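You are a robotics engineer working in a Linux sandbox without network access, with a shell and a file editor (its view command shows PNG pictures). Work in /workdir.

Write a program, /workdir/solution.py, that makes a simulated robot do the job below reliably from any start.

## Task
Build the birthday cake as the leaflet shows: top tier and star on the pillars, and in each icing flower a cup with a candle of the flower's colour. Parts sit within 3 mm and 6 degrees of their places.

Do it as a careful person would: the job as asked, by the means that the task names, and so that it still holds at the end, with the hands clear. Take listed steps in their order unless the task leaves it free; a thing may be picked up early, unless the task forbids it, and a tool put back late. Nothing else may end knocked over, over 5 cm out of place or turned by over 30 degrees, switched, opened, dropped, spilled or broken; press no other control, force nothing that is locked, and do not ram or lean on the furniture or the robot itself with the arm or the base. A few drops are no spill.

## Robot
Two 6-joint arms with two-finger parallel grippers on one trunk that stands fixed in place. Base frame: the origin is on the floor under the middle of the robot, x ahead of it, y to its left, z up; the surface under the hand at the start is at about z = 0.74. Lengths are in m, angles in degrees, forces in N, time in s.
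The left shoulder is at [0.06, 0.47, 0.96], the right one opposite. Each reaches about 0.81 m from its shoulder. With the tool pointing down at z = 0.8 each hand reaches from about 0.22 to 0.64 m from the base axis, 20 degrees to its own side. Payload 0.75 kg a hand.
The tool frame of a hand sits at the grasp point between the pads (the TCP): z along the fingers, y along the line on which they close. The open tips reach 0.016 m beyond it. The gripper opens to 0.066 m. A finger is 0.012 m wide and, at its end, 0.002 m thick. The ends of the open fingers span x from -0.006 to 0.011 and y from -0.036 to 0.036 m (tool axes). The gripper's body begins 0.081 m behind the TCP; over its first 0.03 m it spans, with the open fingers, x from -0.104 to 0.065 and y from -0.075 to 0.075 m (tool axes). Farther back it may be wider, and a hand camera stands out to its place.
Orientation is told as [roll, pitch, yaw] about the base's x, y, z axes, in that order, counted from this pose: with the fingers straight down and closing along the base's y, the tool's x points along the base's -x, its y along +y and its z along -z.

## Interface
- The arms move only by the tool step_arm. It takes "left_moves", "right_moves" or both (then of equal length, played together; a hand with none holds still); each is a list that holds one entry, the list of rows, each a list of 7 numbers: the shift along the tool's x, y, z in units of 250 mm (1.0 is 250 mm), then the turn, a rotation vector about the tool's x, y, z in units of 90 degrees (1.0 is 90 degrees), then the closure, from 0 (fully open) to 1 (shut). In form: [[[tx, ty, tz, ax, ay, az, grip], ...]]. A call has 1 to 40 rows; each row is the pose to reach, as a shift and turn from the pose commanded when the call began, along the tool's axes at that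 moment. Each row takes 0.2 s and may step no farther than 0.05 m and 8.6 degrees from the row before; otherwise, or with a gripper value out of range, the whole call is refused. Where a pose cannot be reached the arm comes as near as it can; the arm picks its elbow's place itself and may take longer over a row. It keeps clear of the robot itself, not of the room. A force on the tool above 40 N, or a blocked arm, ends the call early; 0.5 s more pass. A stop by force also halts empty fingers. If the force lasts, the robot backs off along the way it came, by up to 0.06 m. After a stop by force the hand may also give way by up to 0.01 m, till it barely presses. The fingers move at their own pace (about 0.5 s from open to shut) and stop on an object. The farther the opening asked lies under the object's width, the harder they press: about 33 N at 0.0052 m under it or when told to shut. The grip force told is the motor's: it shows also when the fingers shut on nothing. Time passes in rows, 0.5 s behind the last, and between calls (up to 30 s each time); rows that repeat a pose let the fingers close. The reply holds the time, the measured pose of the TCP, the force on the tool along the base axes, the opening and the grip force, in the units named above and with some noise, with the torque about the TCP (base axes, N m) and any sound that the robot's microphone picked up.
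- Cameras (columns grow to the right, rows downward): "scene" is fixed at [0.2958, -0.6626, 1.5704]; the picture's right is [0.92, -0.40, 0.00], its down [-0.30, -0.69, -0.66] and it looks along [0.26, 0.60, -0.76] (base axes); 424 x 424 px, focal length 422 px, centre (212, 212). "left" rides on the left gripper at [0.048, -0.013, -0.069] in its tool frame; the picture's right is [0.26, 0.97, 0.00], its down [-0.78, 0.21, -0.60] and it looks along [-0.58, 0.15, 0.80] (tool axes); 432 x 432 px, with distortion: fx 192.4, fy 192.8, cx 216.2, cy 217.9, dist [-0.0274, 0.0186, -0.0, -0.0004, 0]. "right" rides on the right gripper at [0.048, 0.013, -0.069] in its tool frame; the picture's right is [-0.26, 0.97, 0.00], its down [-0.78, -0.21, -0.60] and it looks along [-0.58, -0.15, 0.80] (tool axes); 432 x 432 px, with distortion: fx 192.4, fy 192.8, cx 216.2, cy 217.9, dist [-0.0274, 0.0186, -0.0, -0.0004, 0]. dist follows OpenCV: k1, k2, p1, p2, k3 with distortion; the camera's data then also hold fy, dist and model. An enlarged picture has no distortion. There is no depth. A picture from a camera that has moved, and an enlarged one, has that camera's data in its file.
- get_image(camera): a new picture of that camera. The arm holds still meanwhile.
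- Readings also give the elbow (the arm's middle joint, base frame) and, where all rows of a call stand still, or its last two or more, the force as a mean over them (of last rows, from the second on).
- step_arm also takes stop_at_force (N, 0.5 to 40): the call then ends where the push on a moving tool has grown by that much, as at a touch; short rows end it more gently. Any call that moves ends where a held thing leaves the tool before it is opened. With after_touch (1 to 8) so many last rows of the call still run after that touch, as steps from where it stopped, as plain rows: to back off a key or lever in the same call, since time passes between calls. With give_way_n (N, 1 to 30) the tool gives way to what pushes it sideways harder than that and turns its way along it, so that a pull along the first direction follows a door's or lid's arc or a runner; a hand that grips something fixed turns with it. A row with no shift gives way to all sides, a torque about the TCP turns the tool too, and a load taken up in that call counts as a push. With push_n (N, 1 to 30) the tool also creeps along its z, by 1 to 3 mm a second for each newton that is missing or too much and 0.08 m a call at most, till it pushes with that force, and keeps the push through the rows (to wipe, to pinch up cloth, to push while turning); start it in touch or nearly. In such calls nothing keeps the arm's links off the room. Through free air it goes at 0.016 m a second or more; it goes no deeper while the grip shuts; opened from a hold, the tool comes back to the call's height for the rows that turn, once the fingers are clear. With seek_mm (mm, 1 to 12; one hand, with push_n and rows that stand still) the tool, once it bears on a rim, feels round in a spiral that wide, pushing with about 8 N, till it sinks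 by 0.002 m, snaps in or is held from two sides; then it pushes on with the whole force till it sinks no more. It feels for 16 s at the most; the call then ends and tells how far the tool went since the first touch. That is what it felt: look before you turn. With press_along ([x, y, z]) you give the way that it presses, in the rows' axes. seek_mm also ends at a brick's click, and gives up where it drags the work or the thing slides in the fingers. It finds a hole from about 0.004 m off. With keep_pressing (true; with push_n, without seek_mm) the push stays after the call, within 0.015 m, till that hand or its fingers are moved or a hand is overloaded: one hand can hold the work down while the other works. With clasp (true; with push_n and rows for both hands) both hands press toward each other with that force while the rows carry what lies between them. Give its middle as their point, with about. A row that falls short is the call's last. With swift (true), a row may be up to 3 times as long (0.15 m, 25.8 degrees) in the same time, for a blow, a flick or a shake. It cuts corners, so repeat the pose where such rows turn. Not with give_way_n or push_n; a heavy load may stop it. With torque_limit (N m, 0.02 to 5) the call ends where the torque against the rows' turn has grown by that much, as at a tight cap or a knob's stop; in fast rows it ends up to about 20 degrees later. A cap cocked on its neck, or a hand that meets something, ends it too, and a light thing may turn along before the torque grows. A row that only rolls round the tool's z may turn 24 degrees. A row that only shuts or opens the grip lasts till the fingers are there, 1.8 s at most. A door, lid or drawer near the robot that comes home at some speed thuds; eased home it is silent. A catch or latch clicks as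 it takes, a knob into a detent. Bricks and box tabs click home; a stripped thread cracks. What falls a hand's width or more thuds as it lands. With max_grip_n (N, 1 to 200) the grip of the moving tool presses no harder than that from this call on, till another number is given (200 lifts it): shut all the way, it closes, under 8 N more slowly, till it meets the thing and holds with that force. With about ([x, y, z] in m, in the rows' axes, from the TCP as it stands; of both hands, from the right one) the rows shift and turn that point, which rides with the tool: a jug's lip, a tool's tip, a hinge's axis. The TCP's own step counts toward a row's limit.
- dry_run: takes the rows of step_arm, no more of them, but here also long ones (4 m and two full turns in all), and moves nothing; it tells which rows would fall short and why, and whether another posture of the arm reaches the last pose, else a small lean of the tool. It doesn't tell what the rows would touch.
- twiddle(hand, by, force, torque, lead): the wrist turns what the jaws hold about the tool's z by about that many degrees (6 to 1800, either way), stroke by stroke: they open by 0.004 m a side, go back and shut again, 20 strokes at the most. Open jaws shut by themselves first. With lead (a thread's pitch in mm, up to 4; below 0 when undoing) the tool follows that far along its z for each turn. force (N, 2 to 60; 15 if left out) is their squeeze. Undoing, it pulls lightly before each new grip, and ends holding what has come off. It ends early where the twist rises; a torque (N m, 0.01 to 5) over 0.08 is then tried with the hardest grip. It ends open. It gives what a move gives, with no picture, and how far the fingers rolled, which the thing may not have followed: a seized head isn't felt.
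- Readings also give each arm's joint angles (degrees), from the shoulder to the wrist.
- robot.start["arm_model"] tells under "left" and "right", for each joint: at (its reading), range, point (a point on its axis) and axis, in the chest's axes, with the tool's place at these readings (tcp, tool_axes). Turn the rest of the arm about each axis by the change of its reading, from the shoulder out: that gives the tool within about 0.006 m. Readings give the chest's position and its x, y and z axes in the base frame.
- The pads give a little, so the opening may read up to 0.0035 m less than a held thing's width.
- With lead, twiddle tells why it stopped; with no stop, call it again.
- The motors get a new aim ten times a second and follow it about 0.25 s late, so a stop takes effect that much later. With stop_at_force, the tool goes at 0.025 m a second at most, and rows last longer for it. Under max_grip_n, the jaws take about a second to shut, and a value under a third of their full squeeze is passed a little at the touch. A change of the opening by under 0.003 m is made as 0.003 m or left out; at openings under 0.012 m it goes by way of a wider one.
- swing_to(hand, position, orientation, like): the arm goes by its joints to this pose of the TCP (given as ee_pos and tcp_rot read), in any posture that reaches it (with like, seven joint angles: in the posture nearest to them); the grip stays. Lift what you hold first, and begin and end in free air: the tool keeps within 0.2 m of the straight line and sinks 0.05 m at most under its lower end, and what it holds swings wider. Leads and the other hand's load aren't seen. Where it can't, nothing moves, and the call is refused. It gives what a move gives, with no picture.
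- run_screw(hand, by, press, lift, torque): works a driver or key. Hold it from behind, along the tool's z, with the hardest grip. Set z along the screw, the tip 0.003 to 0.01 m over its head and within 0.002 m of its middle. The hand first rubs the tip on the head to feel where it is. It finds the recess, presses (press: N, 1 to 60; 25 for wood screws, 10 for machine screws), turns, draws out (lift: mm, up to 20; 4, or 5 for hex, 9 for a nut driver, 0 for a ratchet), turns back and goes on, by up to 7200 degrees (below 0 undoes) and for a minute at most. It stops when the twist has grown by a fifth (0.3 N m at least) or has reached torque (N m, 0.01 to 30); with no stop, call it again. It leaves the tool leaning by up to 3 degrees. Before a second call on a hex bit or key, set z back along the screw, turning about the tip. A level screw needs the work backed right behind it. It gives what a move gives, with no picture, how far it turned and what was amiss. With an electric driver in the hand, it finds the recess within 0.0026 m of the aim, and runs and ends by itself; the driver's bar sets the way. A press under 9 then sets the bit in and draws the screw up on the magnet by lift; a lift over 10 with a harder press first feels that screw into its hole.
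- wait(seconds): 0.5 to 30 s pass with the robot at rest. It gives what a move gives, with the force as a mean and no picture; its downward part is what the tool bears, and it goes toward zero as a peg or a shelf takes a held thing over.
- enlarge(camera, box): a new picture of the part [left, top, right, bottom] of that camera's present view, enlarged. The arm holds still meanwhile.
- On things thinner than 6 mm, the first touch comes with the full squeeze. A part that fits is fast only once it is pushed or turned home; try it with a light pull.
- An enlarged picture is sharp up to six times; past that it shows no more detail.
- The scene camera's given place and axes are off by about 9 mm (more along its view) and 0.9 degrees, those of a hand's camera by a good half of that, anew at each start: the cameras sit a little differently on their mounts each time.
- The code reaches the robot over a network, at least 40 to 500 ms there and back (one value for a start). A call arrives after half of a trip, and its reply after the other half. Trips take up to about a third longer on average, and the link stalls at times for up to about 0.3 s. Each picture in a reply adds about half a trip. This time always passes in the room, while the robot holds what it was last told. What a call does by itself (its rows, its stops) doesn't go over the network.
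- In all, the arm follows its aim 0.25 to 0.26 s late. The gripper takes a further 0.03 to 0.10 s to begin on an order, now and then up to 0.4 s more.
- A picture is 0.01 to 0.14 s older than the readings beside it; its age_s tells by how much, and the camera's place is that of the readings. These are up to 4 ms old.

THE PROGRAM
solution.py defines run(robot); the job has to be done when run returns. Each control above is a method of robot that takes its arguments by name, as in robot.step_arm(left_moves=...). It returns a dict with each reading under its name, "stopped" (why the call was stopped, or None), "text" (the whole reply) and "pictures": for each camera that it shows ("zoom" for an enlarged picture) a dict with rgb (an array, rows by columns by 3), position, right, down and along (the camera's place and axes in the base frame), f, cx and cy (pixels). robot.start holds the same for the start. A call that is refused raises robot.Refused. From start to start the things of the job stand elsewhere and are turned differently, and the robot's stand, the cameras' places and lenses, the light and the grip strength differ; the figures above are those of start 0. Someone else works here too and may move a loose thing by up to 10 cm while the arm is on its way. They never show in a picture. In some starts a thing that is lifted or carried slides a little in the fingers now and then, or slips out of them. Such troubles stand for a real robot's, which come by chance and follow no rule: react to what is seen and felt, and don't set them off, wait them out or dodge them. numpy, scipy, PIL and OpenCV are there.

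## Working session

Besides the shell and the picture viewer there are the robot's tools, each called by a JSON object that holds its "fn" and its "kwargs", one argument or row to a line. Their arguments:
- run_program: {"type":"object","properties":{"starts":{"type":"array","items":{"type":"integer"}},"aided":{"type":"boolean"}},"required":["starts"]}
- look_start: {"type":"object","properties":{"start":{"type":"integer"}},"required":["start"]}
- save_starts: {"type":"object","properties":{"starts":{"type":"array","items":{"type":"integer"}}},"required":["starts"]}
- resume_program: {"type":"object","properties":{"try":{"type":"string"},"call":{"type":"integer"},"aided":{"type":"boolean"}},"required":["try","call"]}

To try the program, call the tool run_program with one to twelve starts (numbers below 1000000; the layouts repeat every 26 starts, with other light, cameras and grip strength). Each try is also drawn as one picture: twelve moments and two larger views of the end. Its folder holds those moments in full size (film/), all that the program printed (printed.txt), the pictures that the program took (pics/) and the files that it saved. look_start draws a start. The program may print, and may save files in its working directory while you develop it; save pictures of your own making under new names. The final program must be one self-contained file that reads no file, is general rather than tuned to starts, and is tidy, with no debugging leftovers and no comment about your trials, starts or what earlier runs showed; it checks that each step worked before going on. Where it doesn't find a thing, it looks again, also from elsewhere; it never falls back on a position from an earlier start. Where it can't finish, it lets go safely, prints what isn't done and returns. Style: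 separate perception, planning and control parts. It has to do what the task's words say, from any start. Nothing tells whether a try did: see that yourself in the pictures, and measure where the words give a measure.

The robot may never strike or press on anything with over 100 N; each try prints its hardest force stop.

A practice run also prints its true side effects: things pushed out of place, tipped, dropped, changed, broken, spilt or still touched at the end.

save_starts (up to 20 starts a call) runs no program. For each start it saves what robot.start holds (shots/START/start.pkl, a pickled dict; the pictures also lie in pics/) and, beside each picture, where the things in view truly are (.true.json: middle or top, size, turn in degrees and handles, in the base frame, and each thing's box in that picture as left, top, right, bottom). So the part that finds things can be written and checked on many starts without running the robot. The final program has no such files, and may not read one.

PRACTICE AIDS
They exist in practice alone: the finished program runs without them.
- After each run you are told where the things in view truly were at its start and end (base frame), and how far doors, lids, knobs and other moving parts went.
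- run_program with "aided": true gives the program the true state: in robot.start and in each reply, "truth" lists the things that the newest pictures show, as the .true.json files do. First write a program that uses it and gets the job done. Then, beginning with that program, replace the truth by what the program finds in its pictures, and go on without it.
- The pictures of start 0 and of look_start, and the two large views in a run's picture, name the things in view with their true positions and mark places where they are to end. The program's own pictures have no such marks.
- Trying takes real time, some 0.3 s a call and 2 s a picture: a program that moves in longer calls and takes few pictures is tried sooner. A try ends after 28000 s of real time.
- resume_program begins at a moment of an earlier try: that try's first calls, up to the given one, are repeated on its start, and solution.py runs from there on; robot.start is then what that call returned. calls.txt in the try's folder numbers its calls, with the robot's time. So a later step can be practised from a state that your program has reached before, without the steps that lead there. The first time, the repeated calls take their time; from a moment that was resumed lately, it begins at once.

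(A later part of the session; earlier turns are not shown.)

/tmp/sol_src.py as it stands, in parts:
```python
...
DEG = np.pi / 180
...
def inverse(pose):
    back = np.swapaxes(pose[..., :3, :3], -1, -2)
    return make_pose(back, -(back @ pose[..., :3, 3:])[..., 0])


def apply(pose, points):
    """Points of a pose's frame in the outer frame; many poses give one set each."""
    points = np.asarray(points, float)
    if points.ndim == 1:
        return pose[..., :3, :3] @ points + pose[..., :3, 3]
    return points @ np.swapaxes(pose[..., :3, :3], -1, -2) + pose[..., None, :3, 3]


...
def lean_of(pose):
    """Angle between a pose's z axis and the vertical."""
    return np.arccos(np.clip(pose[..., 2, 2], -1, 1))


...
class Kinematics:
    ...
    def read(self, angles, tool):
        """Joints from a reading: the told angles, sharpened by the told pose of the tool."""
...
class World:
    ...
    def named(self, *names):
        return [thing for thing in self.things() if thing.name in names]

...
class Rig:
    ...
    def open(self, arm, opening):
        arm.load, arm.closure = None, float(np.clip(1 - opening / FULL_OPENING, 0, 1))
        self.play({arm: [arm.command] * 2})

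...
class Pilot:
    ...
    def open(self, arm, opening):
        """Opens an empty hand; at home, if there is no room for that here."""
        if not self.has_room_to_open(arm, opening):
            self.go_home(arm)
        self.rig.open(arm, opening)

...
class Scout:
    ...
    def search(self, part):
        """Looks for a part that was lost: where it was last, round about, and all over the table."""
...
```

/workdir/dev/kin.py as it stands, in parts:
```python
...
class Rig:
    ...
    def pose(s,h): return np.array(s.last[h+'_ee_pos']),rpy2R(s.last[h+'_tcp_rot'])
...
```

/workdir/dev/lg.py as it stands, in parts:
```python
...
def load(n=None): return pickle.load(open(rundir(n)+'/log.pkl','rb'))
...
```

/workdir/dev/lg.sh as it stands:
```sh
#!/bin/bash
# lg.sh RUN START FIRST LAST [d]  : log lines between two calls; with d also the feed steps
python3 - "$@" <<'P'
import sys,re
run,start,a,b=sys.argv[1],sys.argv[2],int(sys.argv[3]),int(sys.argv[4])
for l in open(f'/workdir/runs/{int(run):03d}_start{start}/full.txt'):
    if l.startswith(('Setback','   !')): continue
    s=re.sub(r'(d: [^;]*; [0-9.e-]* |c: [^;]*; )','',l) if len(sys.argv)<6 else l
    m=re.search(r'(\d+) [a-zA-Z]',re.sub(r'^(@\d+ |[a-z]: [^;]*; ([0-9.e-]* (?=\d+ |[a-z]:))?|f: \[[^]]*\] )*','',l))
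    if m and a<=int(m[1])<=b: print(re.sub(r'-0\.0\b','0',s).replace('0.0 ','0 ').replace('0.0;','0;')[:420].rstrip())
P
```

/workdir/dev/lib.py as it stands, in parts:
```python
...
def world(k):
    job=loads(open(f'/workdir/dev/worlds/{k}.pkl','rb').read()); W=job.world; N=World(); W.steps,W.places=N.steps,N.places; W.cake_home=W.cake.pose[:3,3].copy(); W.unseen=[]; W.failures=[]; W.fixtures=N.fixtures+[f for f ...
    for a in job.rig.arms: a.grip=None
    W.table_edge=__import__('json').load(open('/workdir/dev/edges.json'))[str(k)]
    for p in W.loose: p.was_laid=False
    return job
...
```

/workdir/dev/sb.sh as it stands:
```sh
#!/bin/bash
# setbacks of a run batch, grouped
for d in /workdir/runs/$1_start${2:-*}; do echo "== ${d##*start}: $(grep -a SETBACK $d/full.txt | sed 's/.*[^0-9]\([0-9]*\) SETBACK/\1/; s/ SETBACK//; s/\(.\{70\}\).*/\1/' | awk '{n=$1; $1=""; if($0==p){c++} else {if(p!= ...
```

```bash
cd /workdir; dev/lg.sh 46 143 370 420 d | cut -c1-500 | head -30; echo; dev/lg.sh 46 143 545 600 d | cut -c1-500; cat dev/t56.py; grep -a -i -E "board|cup" runs/046_start143/*.txt | head -30 | cut -c1-200; ls runs/046_start143
```

```text
c: -0.3 -0.6 8.1; c: -0.1 -0.7 6.4; c: 0.3 0.8 5.2; c: 0.5 1.1 5.1; c: 0.5 1.0 4.9; c: -0.2 0.1 2.4; d: -0.8 -0.3 34.6; 0 d: -0.4 -0.3 28.7; 0 d: -0.6 -0.3 25.6; 0 d: -0.3 0 21.2; 0 d: 0.2 0 16.6; 0 d: 0.2 -0.3 13.4; 0 d: 0.2 -0.4 8.8; 0 d: -0.3 -0.3 4.1; 0 d: -0.4 -0.1 1.9; 0 d: -0.4 0 0.1; 0 374 in -0.94 -0.4 0 -0.9 / 0.1 0 -0.5;
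381 measure [0.91/354] -0.5 0.3 -0.2 / -0.2 -0.1 -0.2; [0.92/200] -0.3 0.2 0 / 0 0 0.1;
381 sits -0.2 0.1 -0.2; 0.08349 0
@381 381 TRANSFER left cup 459.5 316.8 757.0; cup 436.8 9.2 821.7; 0.27 0
386 confirm [0.95/117] -1.0 0.4 2.2 / -0.2 1.0 0.6;
d: -1.8 0.6 6.6; 0 d: -0.2 0.2 3.6; 0 d: 0.2 0 1.5; 0 d: 1.0 -0.4 0.6; 0.39 d: -1.0 -0.2 -2.4; 0 394 gripped cup -2.7 -0.5 -2.5 / 0.2 0.9 0.3; 0.0129
u: -0.4 -0.1 0.2; 1.99 u: -1.5 0.3 1.1; 4.14 u: 0.4 1.8 1.0; 7.24 u: -1.2 1.4 3.1; 8.28    ! 399 step_arm stopped in row 3 (left hand): the held thing left the tool; the commanded pose is now the measured one ["left joints allow a turn about the tool's z of: [20.0, -320.0]", 'stopped in row 3 (left hand): the held thing left the tool; the commanded pose is now the measured one']
399 SETBACK a cup slipped out of the fingers

u: 3.1 -1.8 6.7; 1.26 u: -2.1 1.6 7.9; 0.66 u: 1.4 -1.0 16.5; 0.01593 u: -3.4 2.1 19.5; 4.20 u: -1.1 -0.2 23.6; 1.89 559 offered [0.94/158] -0.1 0.7 0.4 / 0.3 -0.3 0; 0.2 0 0.2;
559 meet -1.0 2.4 0.3 / 1.1 -0.1 0.2; 0.38
d: 4.0 -10.8 1.4; 0 d: 2.3 -5.8 1.3; 0 d: 1.1 -2.6 2.1; 0 d: 0.6 -0.7 0.1; 0 d: -0.1 0.5 0.1; 0 568 gripped cup -0.1 0.6 -0.3 / 0 0.2 0.1; 0.014
@571 571 TRANSFER right cup 504.0 -15.7 1020.2; cup 451.8 -103.9 821.5; 0.14 0
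574 SETBACK a cup slipped out of the fingers
@593 593 TRANSFER left cup 392.9 99.7 744.9; HAND 417.8 -12.6 1025.9; 0.61 1
598 confirm [0.90/113] 0.1 -0.5 1.2 / 1.5 0.1 0.2;
from lib import *
# t56.py run start first last hand name
run,start,a,b,h,name=sys.argv[1:7]
r=rec(rdir(int(run),start))
for i in range(int(a),int(b)+1):
    l=r['log'][i-1]; p=l.get('reply',{})
    if 'left_ee_pos' in p:
        C=[(np.round(t['centre'],4).tolist(),t['tilt'],t['yaw']) for t in p.get('truth',[]) or [] if name in t['name']]
        C=sorted(C,key=lambda c:length(np.subtract(c[0],p[h+'_ee_pos'])))[:1]
        M=l['args'].get(h+'_moves',[[[0]*7]])[0]
        print(i,l['name'][:4],len(M),p[h+'_ee_pos'],p[h+'_tcp_rot'],np.delete(p[h+'_joint angles'],2).tolist(),p[h+'_opening'],p[h+'_force'],*C,(p['stopped'] or '')[:60])
    else: print(i,l['name'],l['args'].get('camera'))
runs/046_start143/full.txt:78 fixtures board board leaflet 0.28
runs/046_start143/full.txt:f: [0.86/253] 147 examined cup 0.95 511.0 82.0 747.5; None True
runs/046_start143/full.txt:f: [0.89/314] 152 examined cup 0.93 393.0 94.0 747.5; None True
runs/046_start143/full.txt:f: [0.87/284] 156 examined cup 0.90 341.0 354.0 747.5; None True
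runs/046_start143/full.txt:f: [0.93/257] 161 examined cup 0.90 459.0 318.0 767.5; None True
runs/046_start143/full.txt:f: [0.78/182] 165 examined cup 0.90 301.0 200.0 747.5; None True
runs/046_start143/full.txt:f: [0.93/310] 169 examined cup 0.89 391.0 376.0 747.5; None True
runs/046_start143/full.txt:@381 381 TRANSFER left cup 459.5 316.8 757.0; cup 436.8 9.2 821.7; 0.27 0
runs/046_start143/full.txt:d: -1.8 0.6 6.6; 0 d: -0.2 0.2 3.6; 0 d: 0.2 -0.0 1.5; 0 d: 1.0 -0.4 0.6; 0.39 d: -1.0 -0.2 -2.4; 0 394 gripped cup -2.7 -0.5 -2.5 / 0.2 0.9 0.3; 0.0129
runs/046_start143/full.txt:Setback: a cup slipped out of the fingers.
runs/046_start143/full.txt:399 SETBACK a cup slipped out of the fingers
runs/046_start143/full.txt:c: -81.0; f: [0.25/333] f: [0.86/302] 421 examined cup 0.92 311.1 344.2 747.5; None True
runs/046_start143/full.txt:@421 421 TRANSFER left cup 313.6 338.8 744.8; cup 502.2 17.7 821.7; 0.61 0
runs/046_start143/full.txt:d: 1.8 0.9 13.4; 0 d: 1.3 2.0 5.4; 0 d: 0.1 0.5 1.6; 0 d: -0.2 -0.3 0.1; 0 433 gripped cup -2.5 -1.4 -0.1 / 0.3 -1.1 -0.1; 0.014
runs/046_start143/full.txt:Setback: the cup did not go in.
runs/046_start143/full.txt:469 SETBACK the cup did not go in
runs/046_start143/full.txt:@469 469 TRANSFER left cup 502.2 18.2 854.1; cup 412.3 -50.9 821.4; 0.11 0
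runs/046_start143/full.txt:@530 530 TRANSFER left cup 512.7 84.6 753.4; HAND 505.8 -18.5 1021.9; 0.60 1
runs/046_start143/full.txt:d: -1.5 1.2 10.2; 0 d: -2.5 1.7 2.7; 0 d: -0.9 0.2 1.1; 0 d: -0.7 -0.0 -0.1; 0 544 gripped cup -0.0 -0.2 -0.1 / 0.4 0.3 -0.4; 0.0024
runs/046_start143/full.txt:d: 4.0 -10.8 1.4; 0 d: 2.3 -5.8 1.3; 0 d: 1.1 -2.6 2.1; 0 d: 0.6 -0.7 0.1; 0 d: -0.1 0.5 0.1; 0 568 gripped cup -0.1 0.6 -0.3 / -0.0 0.2 0.1; 0.014
runs/046_start143/full.txt:@571 571 TRANSFER right cup 504.0 -15.7 1020.2; cup 451.8 -103.9 821.5; 0.14 0
runs/046_start143/full.txt:Setback: a cup slipped out of the fingers.
runs/046_start143/full.txt:574 SETBACK a cup slipped out of the fingers
runs/046_start143/full.txt:c: -0.9; f: [0.87/309] 593 examined cup 0.91 439.0 -70.1 829.5; None True
runs/046_start143/full.txt:@593 593 TRANSFER left cup 392.9 99.7 744.9; HAND 417.8 -12.6 1025.9; 0.61 1
runs/046_start143/full.txt:d: 0.3 0.3 11.5; 0 d: 0.5 0.7 6.0; 0 d: 0.1 0.7 2.5; 0 d: 1.0 -1.1 1.0; 0 d: 1.7 -1.9 0.7; 0.57 d: 0.9 -0.7 0.1; 0.48 607 gripped cup 0.2 -0.1 -0.3 / -0.0 -0.5 0.6; 0.0028
runs/046_start143/full.txt:d: -0.8 -4.9 6.5; 0 d: 0.6 -1.6 4.5; 0 d: 0.1 -0.6 1.3; 0 d: -0.6 -0.5 -1.9; 0 632 gripped cup 0.2 -0.8 -1.6 / 0.1 -0.2 0.0; 0.0129
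runs/046_start143/full.txt:@635 635 TRANSFER right cup 420.5 -14.0 1035.5; cup 451.8 -103.9 821.5; 0.20 0
runs/046_start143/full.txt:@662 662 TRANSFER right cup 440.8 -72.4 829.2; HAND 417.8 12.6 1025.9; 0.86 1
runs/046_start143/full.txt:d: -0.2 0.2 10.1; 0 d: -1.1 -0.2 4.2; 0 d: -1.2 -0.9 -0.2; 0 674 gripped cup -0.7 -1.1 0.1 / -0.7 0.4 -0.2; 0.0024
calls.txt
film
film.png
full.txt
pics
printed.txt
rec.pkl
solution.py
```

```bash
cd /workdir/dev; python3 t56.py 46 143 386 402 left cup | cut -c1-220; echo; python3 t56.py 46 143 772 824 left cup | cut -c1-220; echo;  python3 t56.py 46 143 862 871 left cup | cut -c1-220
```

```text
386 enlarge left
387 step 1 [0.4589, 0.3141, 0.8063] [-1.5, -8.1, -165.2] [19.8, 32.6, 93.4, 3.8, 61.6, -147.6] 0.0238 [-14.9, 4.0, 2.5] 
388 step 2 [0.4584, 0.3139, 0.7992] [-1.1, -7.8, -165.2] [19.8, 33.1, 94.2, 4.0, 59.8, -147.8] 0.0238 [4.0, -0.9, 5.8] 
389 step 2 [0.4567, 0.314, 0.7881] [-1.7, -8.6, -165.1] [19.8, 34.7, 94.0, 4.1, 59.4, -147.8] 0.0238 [-13.8, 6.4, 4.1] 
390 step 1 [0.4583, 0.3135, 0.7851] [-1.7, -8.6, -165.1] [19.8, 35.3, 93.6, 4.1, 59.3, -147.8] 0.0238 [-14.2, 4.5, 4.8] 
391 step 1 [0.4587, 0.3133, 0.783] [-1.7, -8.7, -165.1] [19.8, 35.6, 93.4, 4.1, 59.1, -147.8] 0.0238 [-13.8, 5.7, 4.2] 
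392 step 1 [0.4595, 0.3129, 0.7821] [-1.7, -8.6, -165.1] [19.8, 35.8, 93.2, 4.1, 59.1, -147.8] 0.0238 [-14.5, 5.9, 3.9] 
393 step 1 [0.4575, 0.3131, 0.7791] [-1.6, -8.6, -165.1] [19.9, 35.9, 93.9, 4.1, 58.3, -147.8] 0.0238 [10.1, -3.2, 0.4] 
394 step 2 [0.4556, 0.3129, 0.779] [-1.8, -9.0, -164.9] [19.9, 35.9, 93.9, 4.3, 58.6, -147.7] 0.0129 [0.2, -2.7, 5.1] 
395 step 2 [0.4552, 0.3128, 0.7792] [-1.9, -9.0, -164.9] [20.0, 35.9, 93.9, 4.2, 58.8, -147.5] 0.0126 [-1.9, 1.3, -10.7] 
396 step 1 [0.4541, 0.3133, 0.7801] [-2.1, -9.5, -164.7] [19.9, 35.9, 93.8, 4.3, 59.4, -147.5] 0.0126 [-1.7, 0.0, -12.4] 
397 step 1 [0.456, 0.3148, 0.78] [-1.8, -9.0, -165.2] [19.7, 35.8, 93.9, 4.2, 58.8, -148.1] 0.0133 [13.8, -6.3, -16.1] 
398 step 1 [0.4544, 0.3144, 0.782] [-1.9, -9.5, -164.4] [19.7, 35.5, 93.9, 4.5, 59.4, -147.5] 0.0129 [3.2, -0.8, -19.1] 
399 step 3 [0.4574, 0.3125, 0.779] [-1.8, -8.7, -165.2] [20.0, 36.0, 93.7, 4.1, 58.5, -147.7] 0.0 [-0.1, 0.2, -1.6] stopped in row 3 (left hand): the held thing left the tool; 
400 swin 1 [0.4575, 0.3128, 0.779] [-1.9, -8.6, -165.1] [20.0, 36.0, 93.7, 3.9, 58.5, -147.6] 0.0 [0.8, -1.0, -2.2] 
401 step 2 [0.4622, 0.318, 0.7845] [-1.8, -8.6, -165.2] [19.2, 35.7, 92.9, 3.8, 59.5, -148.4] 0.0 [-2.6, 0.3, -7.4] 
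402 step 20 [0.3802, 0.4129, 1.1392] [0.1, -14.6, -10.2] [10.2, -14.4, 91.5, -0.1, 88.4, -0.1] 0.0 [-0.6, -0.6, -9.1] 

772 step 2 [0.4492, 0.3168, 0.7816] [4.3, 30.0, 29.1] [13.7, 45.0, 80.8, 16.8, 80.3, 34.9] 0.0238 [-15.7, 4.1, 4.6] 
773 step 1 [0.4492, 0.3163, 0.7772] [4.3, 30.0, 29.1] [13.7, 45.6, 80.8, 16.8, 79.9, 34.8] 0.0238 [-16.1, 5.1, 5.7] 
774 step 1 [0.4493, 0.3164, 0.7751] [4.0, 29.6, 28.9] [13.8, 45.6, 81.1, 16.8, 79.1, 34.6] 0.0238 [7.5, -1.1, 0.7] 
775 step 2 [0.4489, 0.3167, 0.7749] [4.0, 29.7, 28.9] [13.7, 45.6, 81.2, 16.8, 79.1, 34.5] 0.0143 [7.8, -1.4, 1.7] 
776 step 3 [0.4488, 0.3167, 0.775] [4.0, 29.7, 28.9] [13.7, 45.6, 81.2, 16.8, 79.1, 34.5] 0.0143 [8.6, -1.9, -12.5] 
777 step 1 [0.4482, 0.3167, 0.7754] [4.1, 29.9, 28.9] [13.7, 45.6, 81.2, 16.8, 79.3, 34.5] 0.0143 [8.4, -3.0, -13.6] 
778 step 1 [0.4477, 0.317, 0.7756] [4.3, 29.9, 28.9] [13.8, 45.5, 81.2, 16.7, 79.5, 34.5] 0.0143 [16.1, -4.9, -17.0] 
779 step 1 [0.4475, 0.3172, 0.7769] [4.6, 29.9, 29.3] [13.8, 45.4, 81.2, 16.6, 79.7, 35.0] 0.0143 [15.6, -5.8, -17.0] 
780 step 3 [0.4488, 0.3176, 0.7751] [3.9, 29.7, 28.9] [13.6, 45.4, 81.4, 16.8, 79.0, 34.3] 0.0143 [5.7, -0.6, 7.5] 
781 step 2 [0.4489, 0.3175, 0.7738] [3.7, 29.6, 28.7] [13.6, 45.6, 81.4, 16.9, 78.7, 34.1] 0.0245 [0.4, -0.1, 4.3] 
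782 step 3 [0.4486, 0.318, 0.7799] [3.6, 29.8, 28.5] [13.5, 44.9, 81.4, 16.9, 79.5, 34.2] 0.0245 [4.5, -1.9, -7.7] 
783 step 1 [0.4479, 0.3183, 0.7883] [4.3, 29.8, 29.3] [13.5, 43.9, 81.4, 16.6, 80.7, 35.1] 0.0245 [-2.4, 0.8, -7.9] 
784 step 2 [0.4518, 0.3174, 0.8022] [3.6, 29.2, 29.0] [13.5, 42.4, 80.9, 16.6, 81.8, 35.5] 0.0245 [-1.8, 0.3, -7.2] 
785 step 1 [0.4507, 0.3176, 0.8103] [3.8, 29.4, 28.9] [13.5, 41.6, 80.9, 16.6, 82.9, 35.6] 0.0245 [10.8, -3.4, -6.6] 
786 step 2 [0.4506, 0.3176, 0.8108] [3.8, 29.5, 28.9] [13.6, 41.5, 80.9, 16.6, 83.0, 35.6] 0.0245 [10.4, -1.4, -7.1] 
787 swin 1 [0.4503, 0.318, 0.811] [3.9, 29.5, 29.0] [13.5, 41.5, 80.9, 16.5, 83.1, 35.7] 0.0245 [-8.8, 2.6, -2.3] 
788 step 7 [0.4518, 0.3076, 0.8126] [2.7, 31.1, -21.4] [23.3, 47.2, 69.9, -1.7, 94.1, 1.4] 0.0245 [-19.2, 8.8, 2.2] 
789 enlarge left
790 step 1 [0.4511, 0.3072, 0.8059] [3.7, 30.7, -21.1] [23.7, 47.5, 70.6, -2.4, 92.7, 2.1] 0.0245 [5.5, -2.1, 5.1] 
791 step 1 [0.4507, 0.3071, 0.7993] [3.5, 30.7, -21.3] [23.7, 48.1, 70.9, -2.2, 91.9, 1.9] 0.0245 [5.4, -3.4, 3.5] 
792 step 2 [0.45, 0.3087, 0.7875] [3.4, 31.0, -21.3] [23.5, 49.3, 71.2, -2.2, 90.7, 1.8] 0.0245 [-3.0, 0.1, 3.2] 
793 step 1 [0.45, 0.3085, 0.7823] [3.4, 31.4, -21.3] [23.5, 50.2, 70.6, -2.2, 90.7, 1.8] 0.0245 [-19.2, 9.1, 3.8] 
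794 step 1 [0.4508, 0.3081, 0.7792] [3.3, 31.5, -21.3] [23.5, 50.8, 70.1, -2.2, 90.7, 1.8] 0.0245 [-18.2, 9.6, 3.8] 
795 step 1 [0.4517, 0.3076, 0.7769] [3.3, 31.5, -21.3] [23.5, 51.3, 69.6, -2.2, 90.7, 1.8] 0.0245 [-18.6, 7.8, 5.1] 
796 step 2 [0.4528, 0.3066, 0.7744] [3.5, 31.2, -21.1] [23.6, 51.6, 69.5, -2.2, 90.2, 2.1] 0.0 [-8.4, 3.0, 1.0] 
797 step 2 [0.4522, 0.3055, 0.7747] [3.2, 31.3, -21.4] [23.7, 51.6, 69.5, -2.0, 90.3, 1.9] 0.0238 [-10.0, 3.5, 1.8] 
798 step 2 [0.4533, 0.3074, 0.7813] [3.4, 31.2, -21.2] [23.5, 50.8, 69.5, -2.2, 91.0, 1.9] 0.0241 [16.4, -7.1, -6.6] 
799 step 1 [0.4533, 0.3072, 0.7898] [3.6, 31.1, -21.0] [23.5, 49.9, 69.5, -2.3, 91.9, 2.0] 0.0241 [18.3, -7.9, -7.7] 
800 step 1 [0.4526, 0.3068, 0.8005] [3.6, 31.2, -20.9] [23.6, 48.7, 69.6, -2.3, 93.0, 2.1] 0.0241 [16.5, -6.2, -7.2] 
801 step 2 [0.4522, 0.3062, 0.8103] [3.7, 31.1, -20.6] [23.6, 47.6, 69.6, -2.1, 94.0, 2.4] 0.0241 [4.4, -1.2, -7.5] 
802 step 1 [0.4512, 0.3068, 0.8182] [3.7, 31.3, -20.6] [23.6, 46.8, 69.6, -2.1, 95.0, 2.4] 0.0241 [-2.4, 1.7, -8.0] 
803 step 2 [0.4515, 0.3063, 0.8308] [4.0, 31.1, -20.0] [23.7, 45.5, 69.4, -2.1, 96.4, 2.9] 0.0241 [-1.6, 1.1, -7.1] 
804 step 2 [0.4512, 0.3055, 0.845] [3.6, 31.0, -20.2] [23.7, 44.2, 68.9, -1.9, 98.1, 2.6] 0.0241 [-3.7, 0.5, -8.1] 
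805 step 2 [0.4527, 0.3073, 0.8666] [3.8, 30.8, -20.5] [23.6, 42.3, 67.9, -2.3, 100.7, 2.1] 0.0241 [-3.8, 1.3, -7.0] 
806 step 3 [0.4539, 0.3053, 0.8961] [4.2, 30.9, -19.6] [23.7, 40.8, 64.9, -2.2, 105.5, 2.8] 0.0241 [-3.1, 1.5, -8.6] 
807 step 7 [0.382, 0.4094, 1.1392] [0.0, -14.3, -10.3] [10.8, -13.9, 91.0, -0.1, 88.6, 0.4] 0.0241 [12.1, -3.0, 10.5] 
808 step 7 [0.4244, 0.3285, 0.8956] [1.5, -19.9, -40.7] [18.1, 3.9, 121.1, 10.3, 36.5, -29.6] 0.0241 [3.0, 0.2, 6.2] 
809 enlarge left
810 step 8 [0.4231, 0.2758, 0.9329] [7.1, -6.0, 14.1] [32.6, 14.6, 95.8, -9.7, 70.9, 50.3] 0.0241 [-12.7, 9.0, -3.2] 
811 step 9 [0.4248, 0.2258, 0.925] [-3.9, -36.1, 81.8] [47.0, 31.4, 77.8, -30.1, 91.8, 132.2] 0.0241 [-12.5, 14.7, -2.4] 
812 enlarge left
813 step 2 [0.4251, 0.2248, 0.9252] [-4.2, -36.1, 82.1] [47.1, 31.5, 77.7, -30.1, 91.8, 132.5] 0.0241 [-8.5, 10.5, -0.2] 
814 swin 1 [0.4249, 0.2251, 0.9255] [-4.1, -36.2, 82.2] [47.1, 31.5, 77.6, -30.1, 92.0, 132.5] 0.0241 [-6.8, 8.2, -3.9] 
815 step 16 [0.4425, 0.3151, 0.8125] [4.0, 28.3, -21.3] [23.5, 43.0, 77.2, -3.0, 88.2, 2.0] 0.0241 [-6.7, 2.3, 4.9] 
816 enlarge left
817 step 1 [0.4409, 0.3167, 0.8056] [3.6, 28.7, -21.7] [23.3, 43.6, 77.6, -2.9, 87.6, 1.5] 0.0241 [4.9, -3.0, 4.3] 
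818 step 1 [0.4405, 0.3175, 0.7967] [4.0, 29.0, -21.5] [23.4, 44.7, 77.6, -3.1, 86.8, 1.8] 0.0241 [-16.8, 7.6, 4.0] 
819 step 2 [0.4421, 0.3156, 0.7854] [4.1, 29.0, -21.5] [23.5, 46.3, 76.9, -3.1, 86.0, 1.9] 0.0241 [-15.8, 7.8, 5.0] 
820 step 2 [0.4418, 0.3155, 0.7806] [4.0, 28.3, -21.6] [23.5, 46.4, 77.7, -3.1, 84.4, 2.0] 0.0241 [6.4, -2.5, 2.8] 
821 step 1 [0.4416, 0.3161, 0.7777] [4.0, 28.1, -21.6] [23.5, 46.4, 78.1, -3.2, 83.7, 2.0] 0.0241 [4.3, -2.7, 5.0] 
822 step 1 [0.4412, 0.3163, 0.7765] [4.0, 28.0, -21.6] [23.5, 46.5, 78.3, -3.2, 83.5, 2.0] 0.0241 [5.0, -1.3, 4.6] 
823 step 2 [0.4411, 0.3163, 0.7753] [4.1, 28.1, -21.4] [23.5, 46.6, 78.3, -3.2, 83.3, 2.1] 0.0 [-1.8, 0.9, -0.3] stopped in row 2 (left hand): the held thing left the tool; 
824 swin 1 [0.4414, 0.3162, 0.7752] [4.1, 28.0, -21.5] [23.5, 46.6, 78.3, -3.2, 83.2, 2.1] 0.0 [1.3, -1.3, -1.2] 

862 step 3 [0.4262, 0.3266, 0.7863] [3.3, 22.7, -2.8] [19.7, 38.9, 89.3, 3.4, 74.5, 14.6] 0.0241 [5.6, -1.3, 5.0] 
863 step 1 [0.425, 0.3272, 0.7809] [3.3, 22.8, -3.0] [19.7, 39.4, 89.7, 3.4, 73.7, 14.4] 0.0241 [4.5, -1.3, 4.6] 
864 step 1 [0.4245, 0.3276, 0.7781] [3.3, 22.8, -3.0] [19.7, 39.6, 89.9, 3.4, 73.3, 14.3] 0.0241 [3.5, -2.2, 4.3] 
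865 step 2 [0.4228, 0.3292, 0.7743] [3.5, 22.9, -3.5] [19.8, 39.9, 90.4, 3.0, 72.8, 14.0] 0.014 [3.1, 2.0, -0.3] 
866 step 2 [0.4214, 0.3299, 0.7748] [3.3, 23.3, -3.5] [19.6, 39.9, 90.4, 3.2, 73.1, 13.8] 0.0136 [6.1, -3.9, -7.7] 
867 step 1 [0.4215, 0.3304, 0.7759] [3.9, 23.3, -3.7] [19.8, 39.8, 90.4, 2.7, 73.4, 14.0] 0.0136 [1.6, -1.9, -15.1] 
868 step 1 [0.423, 0.3289, 0.7816] [3.7, 22.8, -3.1] [19.8, 39.1, 90.3, 2.9, 73.7, 14.5] 0.0123 [0.1, 0.6, -9.2] 
869 step 1 [0.425, 0.3277, 0.7895] [3.1, 22.2, -3.4] [19.7, 38.0, 90.3, 3.2, 74.0, 14.2] 0.0123 [13.9, -5.6, -7.2] 
870 step 1 [0.4248, 0.329, 0.7963] [3.4, 22.1, -3.3] [19.7, 37.0, 90.4, 2.9, 74.7, 14.4] 0.0123 [15.7, -5.5, -7.3] 
871 step 3 [0.4218, 0.3304, 0.8092] [3.9, 23.1, -2.9] [19.7, 35.8, 90.1, 2.8, 77.4, 14.8] 0.0123 [-1.7, 1.2, -8.9] 
```

```bash
cd /workdir/dev; ls ../runs | grep -E "start(13|39|65|91|117|143|2015|2041)$"; cat > t84.py <<'E'
import json,glob,numpy as np
for k in range(26):
    T=[]
    for f in glob.glob(f'/workdir/shots/{k}/pics/*.true.json')+glob.glob(f'/workdir/shots/{k}/*.true.json'):
        d=json.load(open(f)); d=d if isinstance(d,list) else d.get('things',d)
        for t in d:
            if not any(o['name']==t['name'] and np.linalg.norm(np.subtract(o['centre'],t['centre']))<.004 for o in T): T.append(t)
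    B=[t for t in T if 'board' in t['name'] or 'tray' in t['name']]
    out=[]
    for t in T:
        if ('cup' in t['name'] or 'holder' in t['name']) and t.get('tilt',0)<20:
            for b in B:
                a=np.radians(b['yaw']); R=np.array([[np.cos(a),-np.sin(a)],[np.sin(a),np.cos(a)]]); p=R.T@(np.subtract(t['centre'],b['centre'])[:2])*1000
                if abs(p).max()<145: out.append((p.round(1).tolist(),round(t['centre'][2],4),t.get('tilt')))
    print(k,out)
print({t['name'] for t in T})
E
python3 t84.py
```

```text
018_start39
046_start143
0 []
1 []
2 []
3 []
4 []
5 []
6 []
7 []
8 []
9 []
10 []
11 []
12 []
13 []
14 []
15 []
16 []
17 []
18 []
19 []
20 []
21 []
22 []
23 []
24 []
25 []
{'iced birthday cake', 'separator plate', 'small top tier', 'spiked pillar', 'candle cup', 'blue striped candle', 'yellow striped candle', 'pink striped candle'}
```

```bash
cd /workdir/dev; cat lib.py | head -60; cat > t84.py <<'E'
from lib import *
for k in range(26):
    w=world(k); out=[]
    for p in w.loose:
        if p.name=='cup' and lean_of(p.pose)<20*DEG:
            for b in w.named('board'):
                l=apply(inverse(b.pose),p.pose[:3,3])*1000
                if abs(l[0])<112 and abs(l[1])<142: out.append((l.round(1).tolist(),round(lean_of(p.pose)/DEG,1)))
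    print(k,out)
E
python3 t84.py
```

```text
import glob,sys,types,numpy as np,cv2,pickle,time
np.set_printoptions(precision=4,suppress=True,linewidth=200)
def source(): return ''.join(open(f).read() for f in sorted(glob.glob('/workdir/src/[a-z]_*.py')))
S=types.ModuleType('sol'); sys.modules['sol']=S
open('/tmp/sol_src.py','w').write(source())
exec(compile(source(),'/tmp/sol_src.py','exec'),S.__dict__)
globals().update({k:v for k,v in S.__dict__.items() if not k.startswith('__')})
from lg import load,picof,sheet,plot,rundir
def campose(p): return make_pose(Rotation.from_matrix(np.array([p['right'],p['down'],p['along']]).T).as_matrix(),p['position'])
def overlay(view,things,scenery=(),k=2,col=(0,255,0)):
    im=cv2.resize(view.rgb,None,fx=k,fy=k,interpolation=cv2.INTER_CUBIC)
    for t in things:
        for u in visible_edges(t,view,scenery)[1]: cv2.circle(im,tuple(np.rint(((u+.5)*k-.5)*16).astype(int).tolist()),14,col,-1,cv2.LINE_AA,4)
    return im
exec(compile(open('/workdir/dev/shim.py').read(),'shim','exec'),S.__dict__); loads=S.loads; dumps=S.dumps
def rdir(n,s=None): return sorted(glob.glob(f'/workdir/runs/{n:03d}_start{"*" if s is None else s}'))[-1]
def rec(d): r=pickle.load(open(d+'/rec.pkl','rb')); r['dir']=d; return r
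import functools,os
@functools.lru_cache(None)
def _files(d): return sorted((f for f in glob.glob(d+'/pics/*.png') if not os.path.basename(f).startswith('000_')),key=lambda f:int(os.path.basename(f).split('_')[0]))
def png(d,n,cam=None): return np.ascontiguousarray(cv2.imread(_files(d)[n-1] if n else f'{d}/pics/000_{cam}.png')[...,::-1])
def marks(r,tag): return [loads(b) for n,t,b in r['marks'] if t==tag]
def revive(v,d,n):
    if hasattr(v,'middle'):
        p=dict(rgb=png(d,n),f=v.focal[0],fy=v.focal[1],cx=v.middle[0]+.5,cy=v.middle[1]+.5,dist=v.distortion if v.distortion.any() else None)
        return View(p,v.pose,v.station,v.occluders)
def alltruth(r):
    out=[]
    for l in [r['start']]+[l.get('reply',{}) for l in r['log']]:
        for t in l.get('truth',[]) or []:
            if not any(o['name']==t['name'] and np.linalg.norm(np.subtract(o['centre'],t['centre']))<.004 for o in out): out.append(t)
    return out
def truthframe(job,T):
    c=[t for t in T if 'iced' in t['name']][0]; P=job.world.cake.pose; yaw=yaw_of(P)+wrap(c['yaw']*DEG-yaw_of(P),np.pi)
    return P@inverse(planar(*c['centre'][:2],CAKE_TOP,yaw))
def surveys():
    for d in [rdir(11)]+sorted(glob.glob('/workdir/runs/012_*')):
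        r=rec(d); job=marks(r,'calibrated')[0]; M=marks(r,'survey')
        yield r,job,[revive(v,d,n-1) for v,z,n in M],[revive(z,d,n) for v,z,n in M]
def unslim(v,d):
    v.rgb=png(d,v.n); v.smooth=cv2.GaussianBlur(v.rgb.astype(np.float32),(0,0),0.9); return v
def bright(im,g=.7): return ((im/255.)**g*255).astype(np.uint8)
def worlds():
    out={}
    for d in sorted(glob.glob('/workdir/runs/0*')):
        if int(os.path.basename(d)[:3])>=17 and os.path.exists(d+'/rec.pkl'):
            f=f'/workdir/dev/worlds/{int(d.split("start")[1])%26}.pkl'
            if not os.path.exists(f):
                M=[b for n,t,b in rec(d)['marks'] if t=='surveyed']
                if M and len(loads(M[0]).world.loose)==19: open(f,'wb').write(M[0])
    return sorted(int(os.path.basename(f)[:-4]) for f in glob.glob('/workdir/dev/worlds/*.pkl'))
def world(k):
    job=loads(open(f'/workdir/dev/worlds/{k}.pkl','rb').read()); W=job.world; N=World(); W.steps,W.places=N.steps,N.places; W.cake_home=W.cake.pose[:3,3].copy(); W.unseen=[]; W.failures=[]; W.fixtures=N.fixtures+[f for f in W.fixtures if f.name not in('stand','shoulders')]; W.lost=[]
    for a in job.rig.arms: a.grip=None
    W.table_edge=__import__('json').load(open('/workdir/dev/edges.json'))[str(k)]
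    for p in W.loose: p.was_laid=False
    return job
def topview(W,arms=(),size=520,lo=(.12,-.2),span=.8):
    im=np.full((size,size,3),235,np.uint8); k=size/span
    for t in sorted(W.things()+[t for a in arms for t in arm_things(a)[:3]],key=lambda t:t.centre[2]-(t.name in('board',))):Traceback (most recent call last):
  File "/workdir/dev/t84.py", line 4, in <module>
    for p in w.loose:
             ^^^^^^^
AttributeError: 'Job' object has no attribute 'loose'
```

```bash
cd /workdir/dev; sed -i 's/w=world(k);/w=world(k).world;/' t84.py; python3 t84.py; ./sb.sh 018 39; grep -a -A3 "TRANSFER left cup 4[56]" ../runs/018_start39/full.txt | cut -c1-300
```

```text
0 []
1 []
2 []
3 [([-0.1, 99.5, 0.7], np.float64(0.4))]
4 [([-66.7, 32.4, -3.2], np.float64(1.6)), ([-63.8, 69.0, -1.4], np.float64(0.4))]
5 []
6 []
7 [([-65.8, 34.6, -1.0], np.float64(0.4))]
8 [([-0.4, 99.6, -0.9], np.float64(0.2))]
9 [([0.2, 33.8, -1.0], np.float64(0.6))]
10 []
11 []
12 []
13 [([65.1, 35.0, -0.5], np.float64(0.2))]
14 []
15 [([-0.0, 99.7, -0.8], np.float64(0.1))]
16 [([-0.9, 33.7, -0.7], np.float64(0.3))]
17 [([-65.7, 35.1, -1.1], np.float64(0.1)), ([-0.3, 99.9, -0.9], np.float64(0.3))]
18 []
19 []
20 []
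21 []
22 []
23 [([-2.9, 54.4, -0.9], np.float64(0.4))]
24 [([-64.8, 100.2, -0.5], np.float64(0.1))]
25 [([65.0, 34.7, -0.7], np.float64(0.3)), ([-0.3, 99.8, -0.5], np.float64(0.3))]
== 39: 
```

```bash
cd /workdir/dev; cat > t85.py <<'E'
import glob,re
for d in sorted(glob.glob('/workdir/runs/0[3-9]*_start*')):
    try: L=open(d+'/full.txt',errors='replace').read().split('\n')
    except: continue
    k=int(d.split('start')[1])%26
    if k in(4,23): continue
    for i,l in enumerate(L):
        m=re.search(r'(\d+) TRANSFER (\w+) cup (\S+) (\S+) (7[56]\d\.\d);.*; (\S+) (\d)$',l)
        if m and 755<float(m[5])<762.5:
            blk=' | '.join(L[i+1:i+4])
            g=re.search(r'gripped cup ([^;]*); (\S+)',blk); u=re.findall(r'u: [^;]*; (\S+)',blk); s=re.search(r'SETBACK ([^|]{0,40})',' | '.join(L[i+1:i+6]))
            print(d[-12:],k,m[1],m[2],m[3],m[4],m[5],'g',m[7],g and g[1],g and g[2],u,s and s[1])
E
python3 t85.py
```

```text
/030_start41 15 368 left 303.0 178.2 758.8 g 0 0.8 -0.9 0.1 / 0.1 0.3 0.3 0.0136 [] None
/030_start41 15 409 left 346.2 250.8 759.0 g 0 0.9 -1.4 0.5 / -0.3 -0.3 0.8 0.0143 [] None
/030_start42 16 393 left 404.4 201.2 758.4 g 0 -0.3 -0.2 0.3 / -0.6 -0.2 0.1 0.0146 [] None
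/030_start43 17 352 left 509.5 80.3 759.1 g 0 0.9 -0.0 -0.2 / -0.5 -0.3 0.0 0.0139 [] None
/030_start43 17 426 right 445.2 146.1 759.3 g 0 -0.1 -1.4 0.2 / 0.4 -0.3 -0.0 0.0139 [] None
/030_start45 19 568 left 588.6 271.3 755.7 g 1 -0.3 0.3 0.6 / -0.1 -0.5 -0.2 0.0027 [] None
/033_start48 22 754 left 301.1 279.5 755.3 g 1 0.9 -0.9 0.3 / -0.3 -0.2 -0.1 0.0027 [] None
/033_start50 24 360 left 346.9 182.6 759.7 g 0 -0.0 -1.0 -0.9 / -0.6 -0.4 0.3 0.0145 [] None
/033_start50 24 447 left 399.9 78.0 755.4 g 1 1.6 -0.9 -1.0 / 0.2 0.6 -0.3 0.0028 [] None
/033_start51 25 360 left 414.2 316.5 759.2 g 0 -0.6 -0.4 -0.9 / -0.1 -0.1 -0.0 0.0135 [] None
/033_start51 25 399 left 348.9 251.4 759.3 g 0 -0.1 -0.5 -0.3 / -0.0 0.2 0.3 0.0145 [] None
/033_start59 7 355 left 517.6 182.1 758.9 g 0 -0.3 0.4 -2.6 / -0.5 -0.5 0.1 0.0132 [] None
/033_start61 9 400 left 572.1 246.2 756.8 g 0 0.6 0.2 -0.0 / -0.3 0.3 -0.0 0.0136 [] None
/033_start71 19 554 left 588.7 271.6 755.4 g 1 -0.8 -0.1 -1.1 / -0.3 0.3 -0.2 0.0023 [] None
/033_start83 5 444 left 331.3 197.3 755.6 g 1 -0.2 0.2 -0.5 / -0.4 0.4 -0.0 0.0028 [] None
/040_start52 0 372 left 628.0 370.1 758.9 g 0 1.7 -0.2 -0.0 / -0.1 0.6 0.4 0.0138 ['1.21', '0.40', '0.24', '0.08161', '0'] None
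/040_start60 8 409 left 397.2 252.8 759.3 g 0 0.8 -0.6 -0.7 / 0.2 0.0 0.2 0.0135 ['0.77', '0.38', '0.29', '1.04', '0.84'] None
/040_start74 22 535 left 300.9 280.2 755.2 g 1 -0.5 0.8 -0.5 / -0.0 -0.2 -0.1 0.0027 ['0.60', '1.26', '0.49', '1.21', '1.04'] None
/040_start74 22 667 left 689.2 303.8 755.3 g 1 None None [] a cup is no longer where it was 
/040_start76 24 379 left 347.0 182.6 758.7 g 0 1.0 -0.4 0.2 / -0.2 0.2 0.6 0.0145 ['0', '0.18', '0.26', '1.04', '1.54'] None
/040_start85 7 382 left 517.9 182.1 759.1 g 0 -0.1 0.3 -0.3 / -0.8 -0.2 0.5 0.0136 ['1.72', '0', '0.41', '0', '-0.24'] None
/040_start87 9 385 left 569.7 244.8 758.6 g 0 0.9 -0.1 0.5 / -0.0 0.7 0.1 0.0137 ['1.68', '0.009426', '1.68', '0.23', '1.56'] None
045_start104 0 386 left 626.7 368.3 759.5 g 0 0.5 -0.2 -0.7 / -0.0 -0.2 0.4 0.0138 ['0.05779', '0.15', '2.86', '0.81', '0.38'] None
045_start104 0 574 left 604.3 94.6 755.6 g 1 0.3 0.2 -0.8 / 0.0 0.1 0.2 0.0026 ['-0.001902', '0.69', '1.43', '1.46', '0.24'] None
045_start111 7 415 left 518.7 183.3 758.2 g 0 -1.1 1.2 -1.6 / 0.2 0.2 -0.4 0.0139 ['0.02061', '1.13', '-0.000299', '0', '3.08'] None
045_start112 8 436 left 397.3 252.8 759.0 g 0 0.9 -0.5 -0.4 / -0.0 -0.1 0.1 0.0136 ['0.71', '0.0718', '0.14', '0.38', '0.21'] None
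045_start113 9 392 left 571.1 244.3 758.5 g 0 0.5 -1.2 0.2 / -0.3 -0.3 0.0 0.0133 ['2.06', '3.62', '2.00', '2.75', '0.13'] None
045_start116 12 937 left 347.8 394.8 755.2 g 1 1.0 0.1 -0.5 / -0.3 0.4 -0.2 0.0027 ['0', '0.24', '0.15', '0.14', '0.21'] None
045_start126 22 699 left 301.4 279.5 755.3 g 0 1.3 1.1 0.4 / 0.2 0.5 0.1 0.0129 ['0', '0.17', '0.70', '0.70', '1.85'] None
45_start2019 17 426 left 509.4 80.4 758.7 g 0 1.1 -0.5 -0.4 / -0.3 -0.3 -0.5 0.014 ['0', '0.23', '1.84', '1.64', '0.24'] None
45_start2019 17 516 right 445.5 146.2 758.5 g 0 0.3 -0.5 -0.6 / 0.3 -0.0 0.1 0.0146 ['-0.0008269', '1.46', '3.28', '0.71', '0.57'] None
45_start2057 3 402 left 349.8 298.1 759.4 g 0 1.4 -1.0 0.2 / -0.0 -0.1 0.1 0.0137 ['1.25', '0.70', '-0.45', '0', '0.0657'] None
45_start2057 3 630 left 386.1 467.0 755.4 g 0 0.2 -0.4 0.3 / 0.6 -0.6 0.2 0.0137 ['-0.08596', '-0.35', '0.32', '0.59', '0.65'] None
046_start136 6 508 left 440.3 27.7 755.2 g 1 None None [] a cup is no longer where it was 
046_start143 13 381 left 459.5 316.8 757.0 g 0 -2.7 -0.5 -2.5 / 0.2 0.9 0.3 0.0129 ['1.99', '4.14', '7.24', '8.28'] a cup slipped out of the fingers
046_start143 13 765 left 439.6 313.4 758.5 g 0 0.1 0.3 -0.5 / 0.3 -0.3 0.3 0.0143 ['1.90', '4.17', '7.30', '9.33'] a cup sticks in its hole 
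046_start143 13 785 left 439.2 314.7 760.6 g 0 2.0 -1.4 -3.2 / 0.2 0.3 0.2 0 [] a cup could not be taken 
046_start143 13 812 left 428.7 323.0 758.4 g 0 None None [] the arm was stopped: stopped in row 2 (l
046_start143 13 823 left 428.4 323.0 759.0 g 0 None None [] a cup is no longer where it was 
046_start143 13 855 left 415.0 330.1 757.9 g 0 -2.4 1.8 -3.7 / 0.0 -0.8 -0.7 0.014 ['1.49', '3.49', '1.77', '0.16', '0.70'] None
046_start145 15 381 left 303.3 178.0 759.1 g 0 0.8 -0.7 -0.0 / 0.3 0.2 0.3 0.0139 ['-2.614e-05', '0.007233', '-0.006264', '0', '0.60'] None
046_start145 15 427 left 345.9 250.6 759.5 g 0 0.7 -0.7 -0.5 / 0.0 -0.1 -0.1 0.0143 ['0.91', '0.22', '0.05629', '0.50', '-0.19'] None
046_start146 16 377 left 402.8 201.6 759.3 g 0 0.8 -1.0 0.1 / 0.2 0.5 -0.1 0.0143 ['1.48', '2.00', '1.29', '0.33', '0.11'] None
046_start146 16 608 left 236.6 173.6 755.1 g 1 1.7 1.2 -1.8 / -0.7 -0.0 0.3 0.0024 ['0.15', '0.20', '0.54', '1.33', '0'] None
46_start2019 17 407 left 509.5 80.4 759.6 g 0 -0.2 -0.5 -0.5 / -0.0 -0.5 0.0 0.0137 ['0.66', '-0.0705', '1.90', '1.99', '2.10'] None
46_start2019 17 525 right 445.7 146.7 759.2 g 0 0.2 0.8 0.3 / -0.4 0.5 -0.1 0.0143 ['0.67', '1.57', '-0.24', '3.23', '1.39'] None
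46_start2019 17 793 left 352.1 252.3 755.4 g 1 0.6 -0.9 -0.5 / 0.1 0.4 0.2 0.0026 ['0.15', '0', '0.45', '0.63', '0.74'] None
```

```bash
cd /workdir/dev; cat show.py; python3 show.py 46:143 c765-860 4 430; dev=1; ./lg.sh 46 143 1060 1260 d | cut -c1-330 | head -60
```

```text
from lib import *
# show.py run [start] first count [cols size]
a=sys.argv[1].split(':'); d=rdir(int(a[0]),a[1] if len(a)>1 else None); r=rec(d); M=[(n,loads(b)) for n,t,b in r['marks'] if t=='view']
sel=[i for s in sys.argv[2].split(',') for i in (range(*map(int,s.split('-'))) if '-' in s else [int(s)])] if sys.argv[2][0]!='c' else [i for i,(n,_) in enumerate(M) if int(sys.argv[2][1:].split('-')[0])<=n<=int(sys.argv[2].split('-')[-1].lstrip('c'))]
ims=[];lab=[]
F=_f=sorted(glob.glob(d+'/pics/*.png'))
for i in sel:
    if i>=len(M): break
    n,(tag,v,things)=M[i]; unslim(v,d); v.rgb=bright(v.rgb,.8)
    ims.append(overlay(v,[t for t in things if t.name in KINDS or t.name=='cake'],things)); lab.append(f'{i} call {n} {tag}')
sheet(ims,'/workdir/pics/o.png',int(sys.argv[3]) if len(sys.argv)>3 else 3,int(sys.argv[4]) if len(sys.argv)>4 else 500,lab)
@1070 1070 TRANSFER left cup 400 374.0 746.1; cup 474.7 -20.4 822.1; 3.18 0
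1074 confirm [0.79/18] -8.3 6.9 -0.1 / 0.1 0.1 -17.1;
1074 SETBACK a cup has shifted
@1074 1074 TRANSFER left cup 391.7 380.8 746.0; cup 474.7 -20.4 822.1; 2.26 0
1078 confirm [0.63/150] 0.3 0 0.6 / 0.1 0.2 -0.9;
d: 2.5 -1.5 14.9; 0.46 d: 8.5 -1.6 13.5; 6.07 1082 blocked cup 8.3 -1.5 13.2 / -0.4 -1.8 -0.4;
1087 SETBACK a cup could not be taken
1102 confirm [0.92/131] 0.2 -1.3 2.1 / 3.8 -4.3 1.6;
d: 1.5 -1.1 12.5; 0 d: 4.2 -2.0 11.6; 5.07 1106 blocked cup 4.1 -2.0 11.4 / -0.9 -2.1 0.6;
1111 SETBACK a cup could not be taken
1126 confirm [0.83/136] -0.5 -1.1 1.2 / 1.2 -1.5 -0.4;
d: 0.3 -1.6 12.3; 0 d: 2.7 -2.2 12.0; 5.74 1130 blocked cup 2.7 -2.2 12.0 / -0.3 -0.1 0.1;
1135 SETBACK a cup could not be taken
1150 confirm [0.92/139] 0.4 -1.6 2.2 / 3.7 -4.2 1.5;
d: 1.3 -1.7 14.7; 0 d: 3.4 -2.8 11.9; 3.79 d: 4.9 -2.4 11.4; 9.10 1155 blocked cup 4.6 -2.3 11.1 / -1.4 -3.1 -0.3;
1160 SETBACK a cup could not be taken
1175 confirm [0.95/142] -0.9 -0.3 2.2 / 0 -0.1 0.2;
d: -0.2 -1.0 13.8; 0 d: 1.1 0.2 5.5; 0 d: 0.6 1.4 4.1; 0.95 d: 1.6 1.1 4.2; 3.07 d: 3.1 -0.2 3.8; 4.65 1182 eased 3.79
1184 gripped cup 4.0 -1.6 9.2 / -0.7 -0.5 0.2; 0.0095
1189 SETBACK a cup could not be taken
1204 confirm [0.90/111] 0.1 -1.0 0.6 / 0.1 -0.1 0.2;
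d: 1.0 -1.9 13.4; 0 d: 0.3 -0.9 6.0; 0 d: 0.4 0.1 2.8; 0 d: -0.6 0.2 1.0; 0 d: -1.4 0 -0.3; 0 1212 gripped cup -1.4 -1.7 -0.4 / 0.3 0 0.1; 0
1217 SETBACK a cup could not be taken
@1242 1242 TRANSFER left cup 296.5 392.8 745.2; cup 474.7 -20.4 822.1; 1.31 0
1246 confirm [0.94/140] 1.2 1.4 0.9 / 0.7 0.1 -0.2;
d: 3.1 0.6 12.6; 0 d: 1.6 0.6 6.0; 0 d: 0.6 0.5 3.2; 0 d: 0.9 -0.6 1.8; 0.12 d: 0.3 0.7 -0.9; 0 1254 gripped cup 1.7 1.0 -1.3 / 0.7 -0.8 0.2; 0.0136
```

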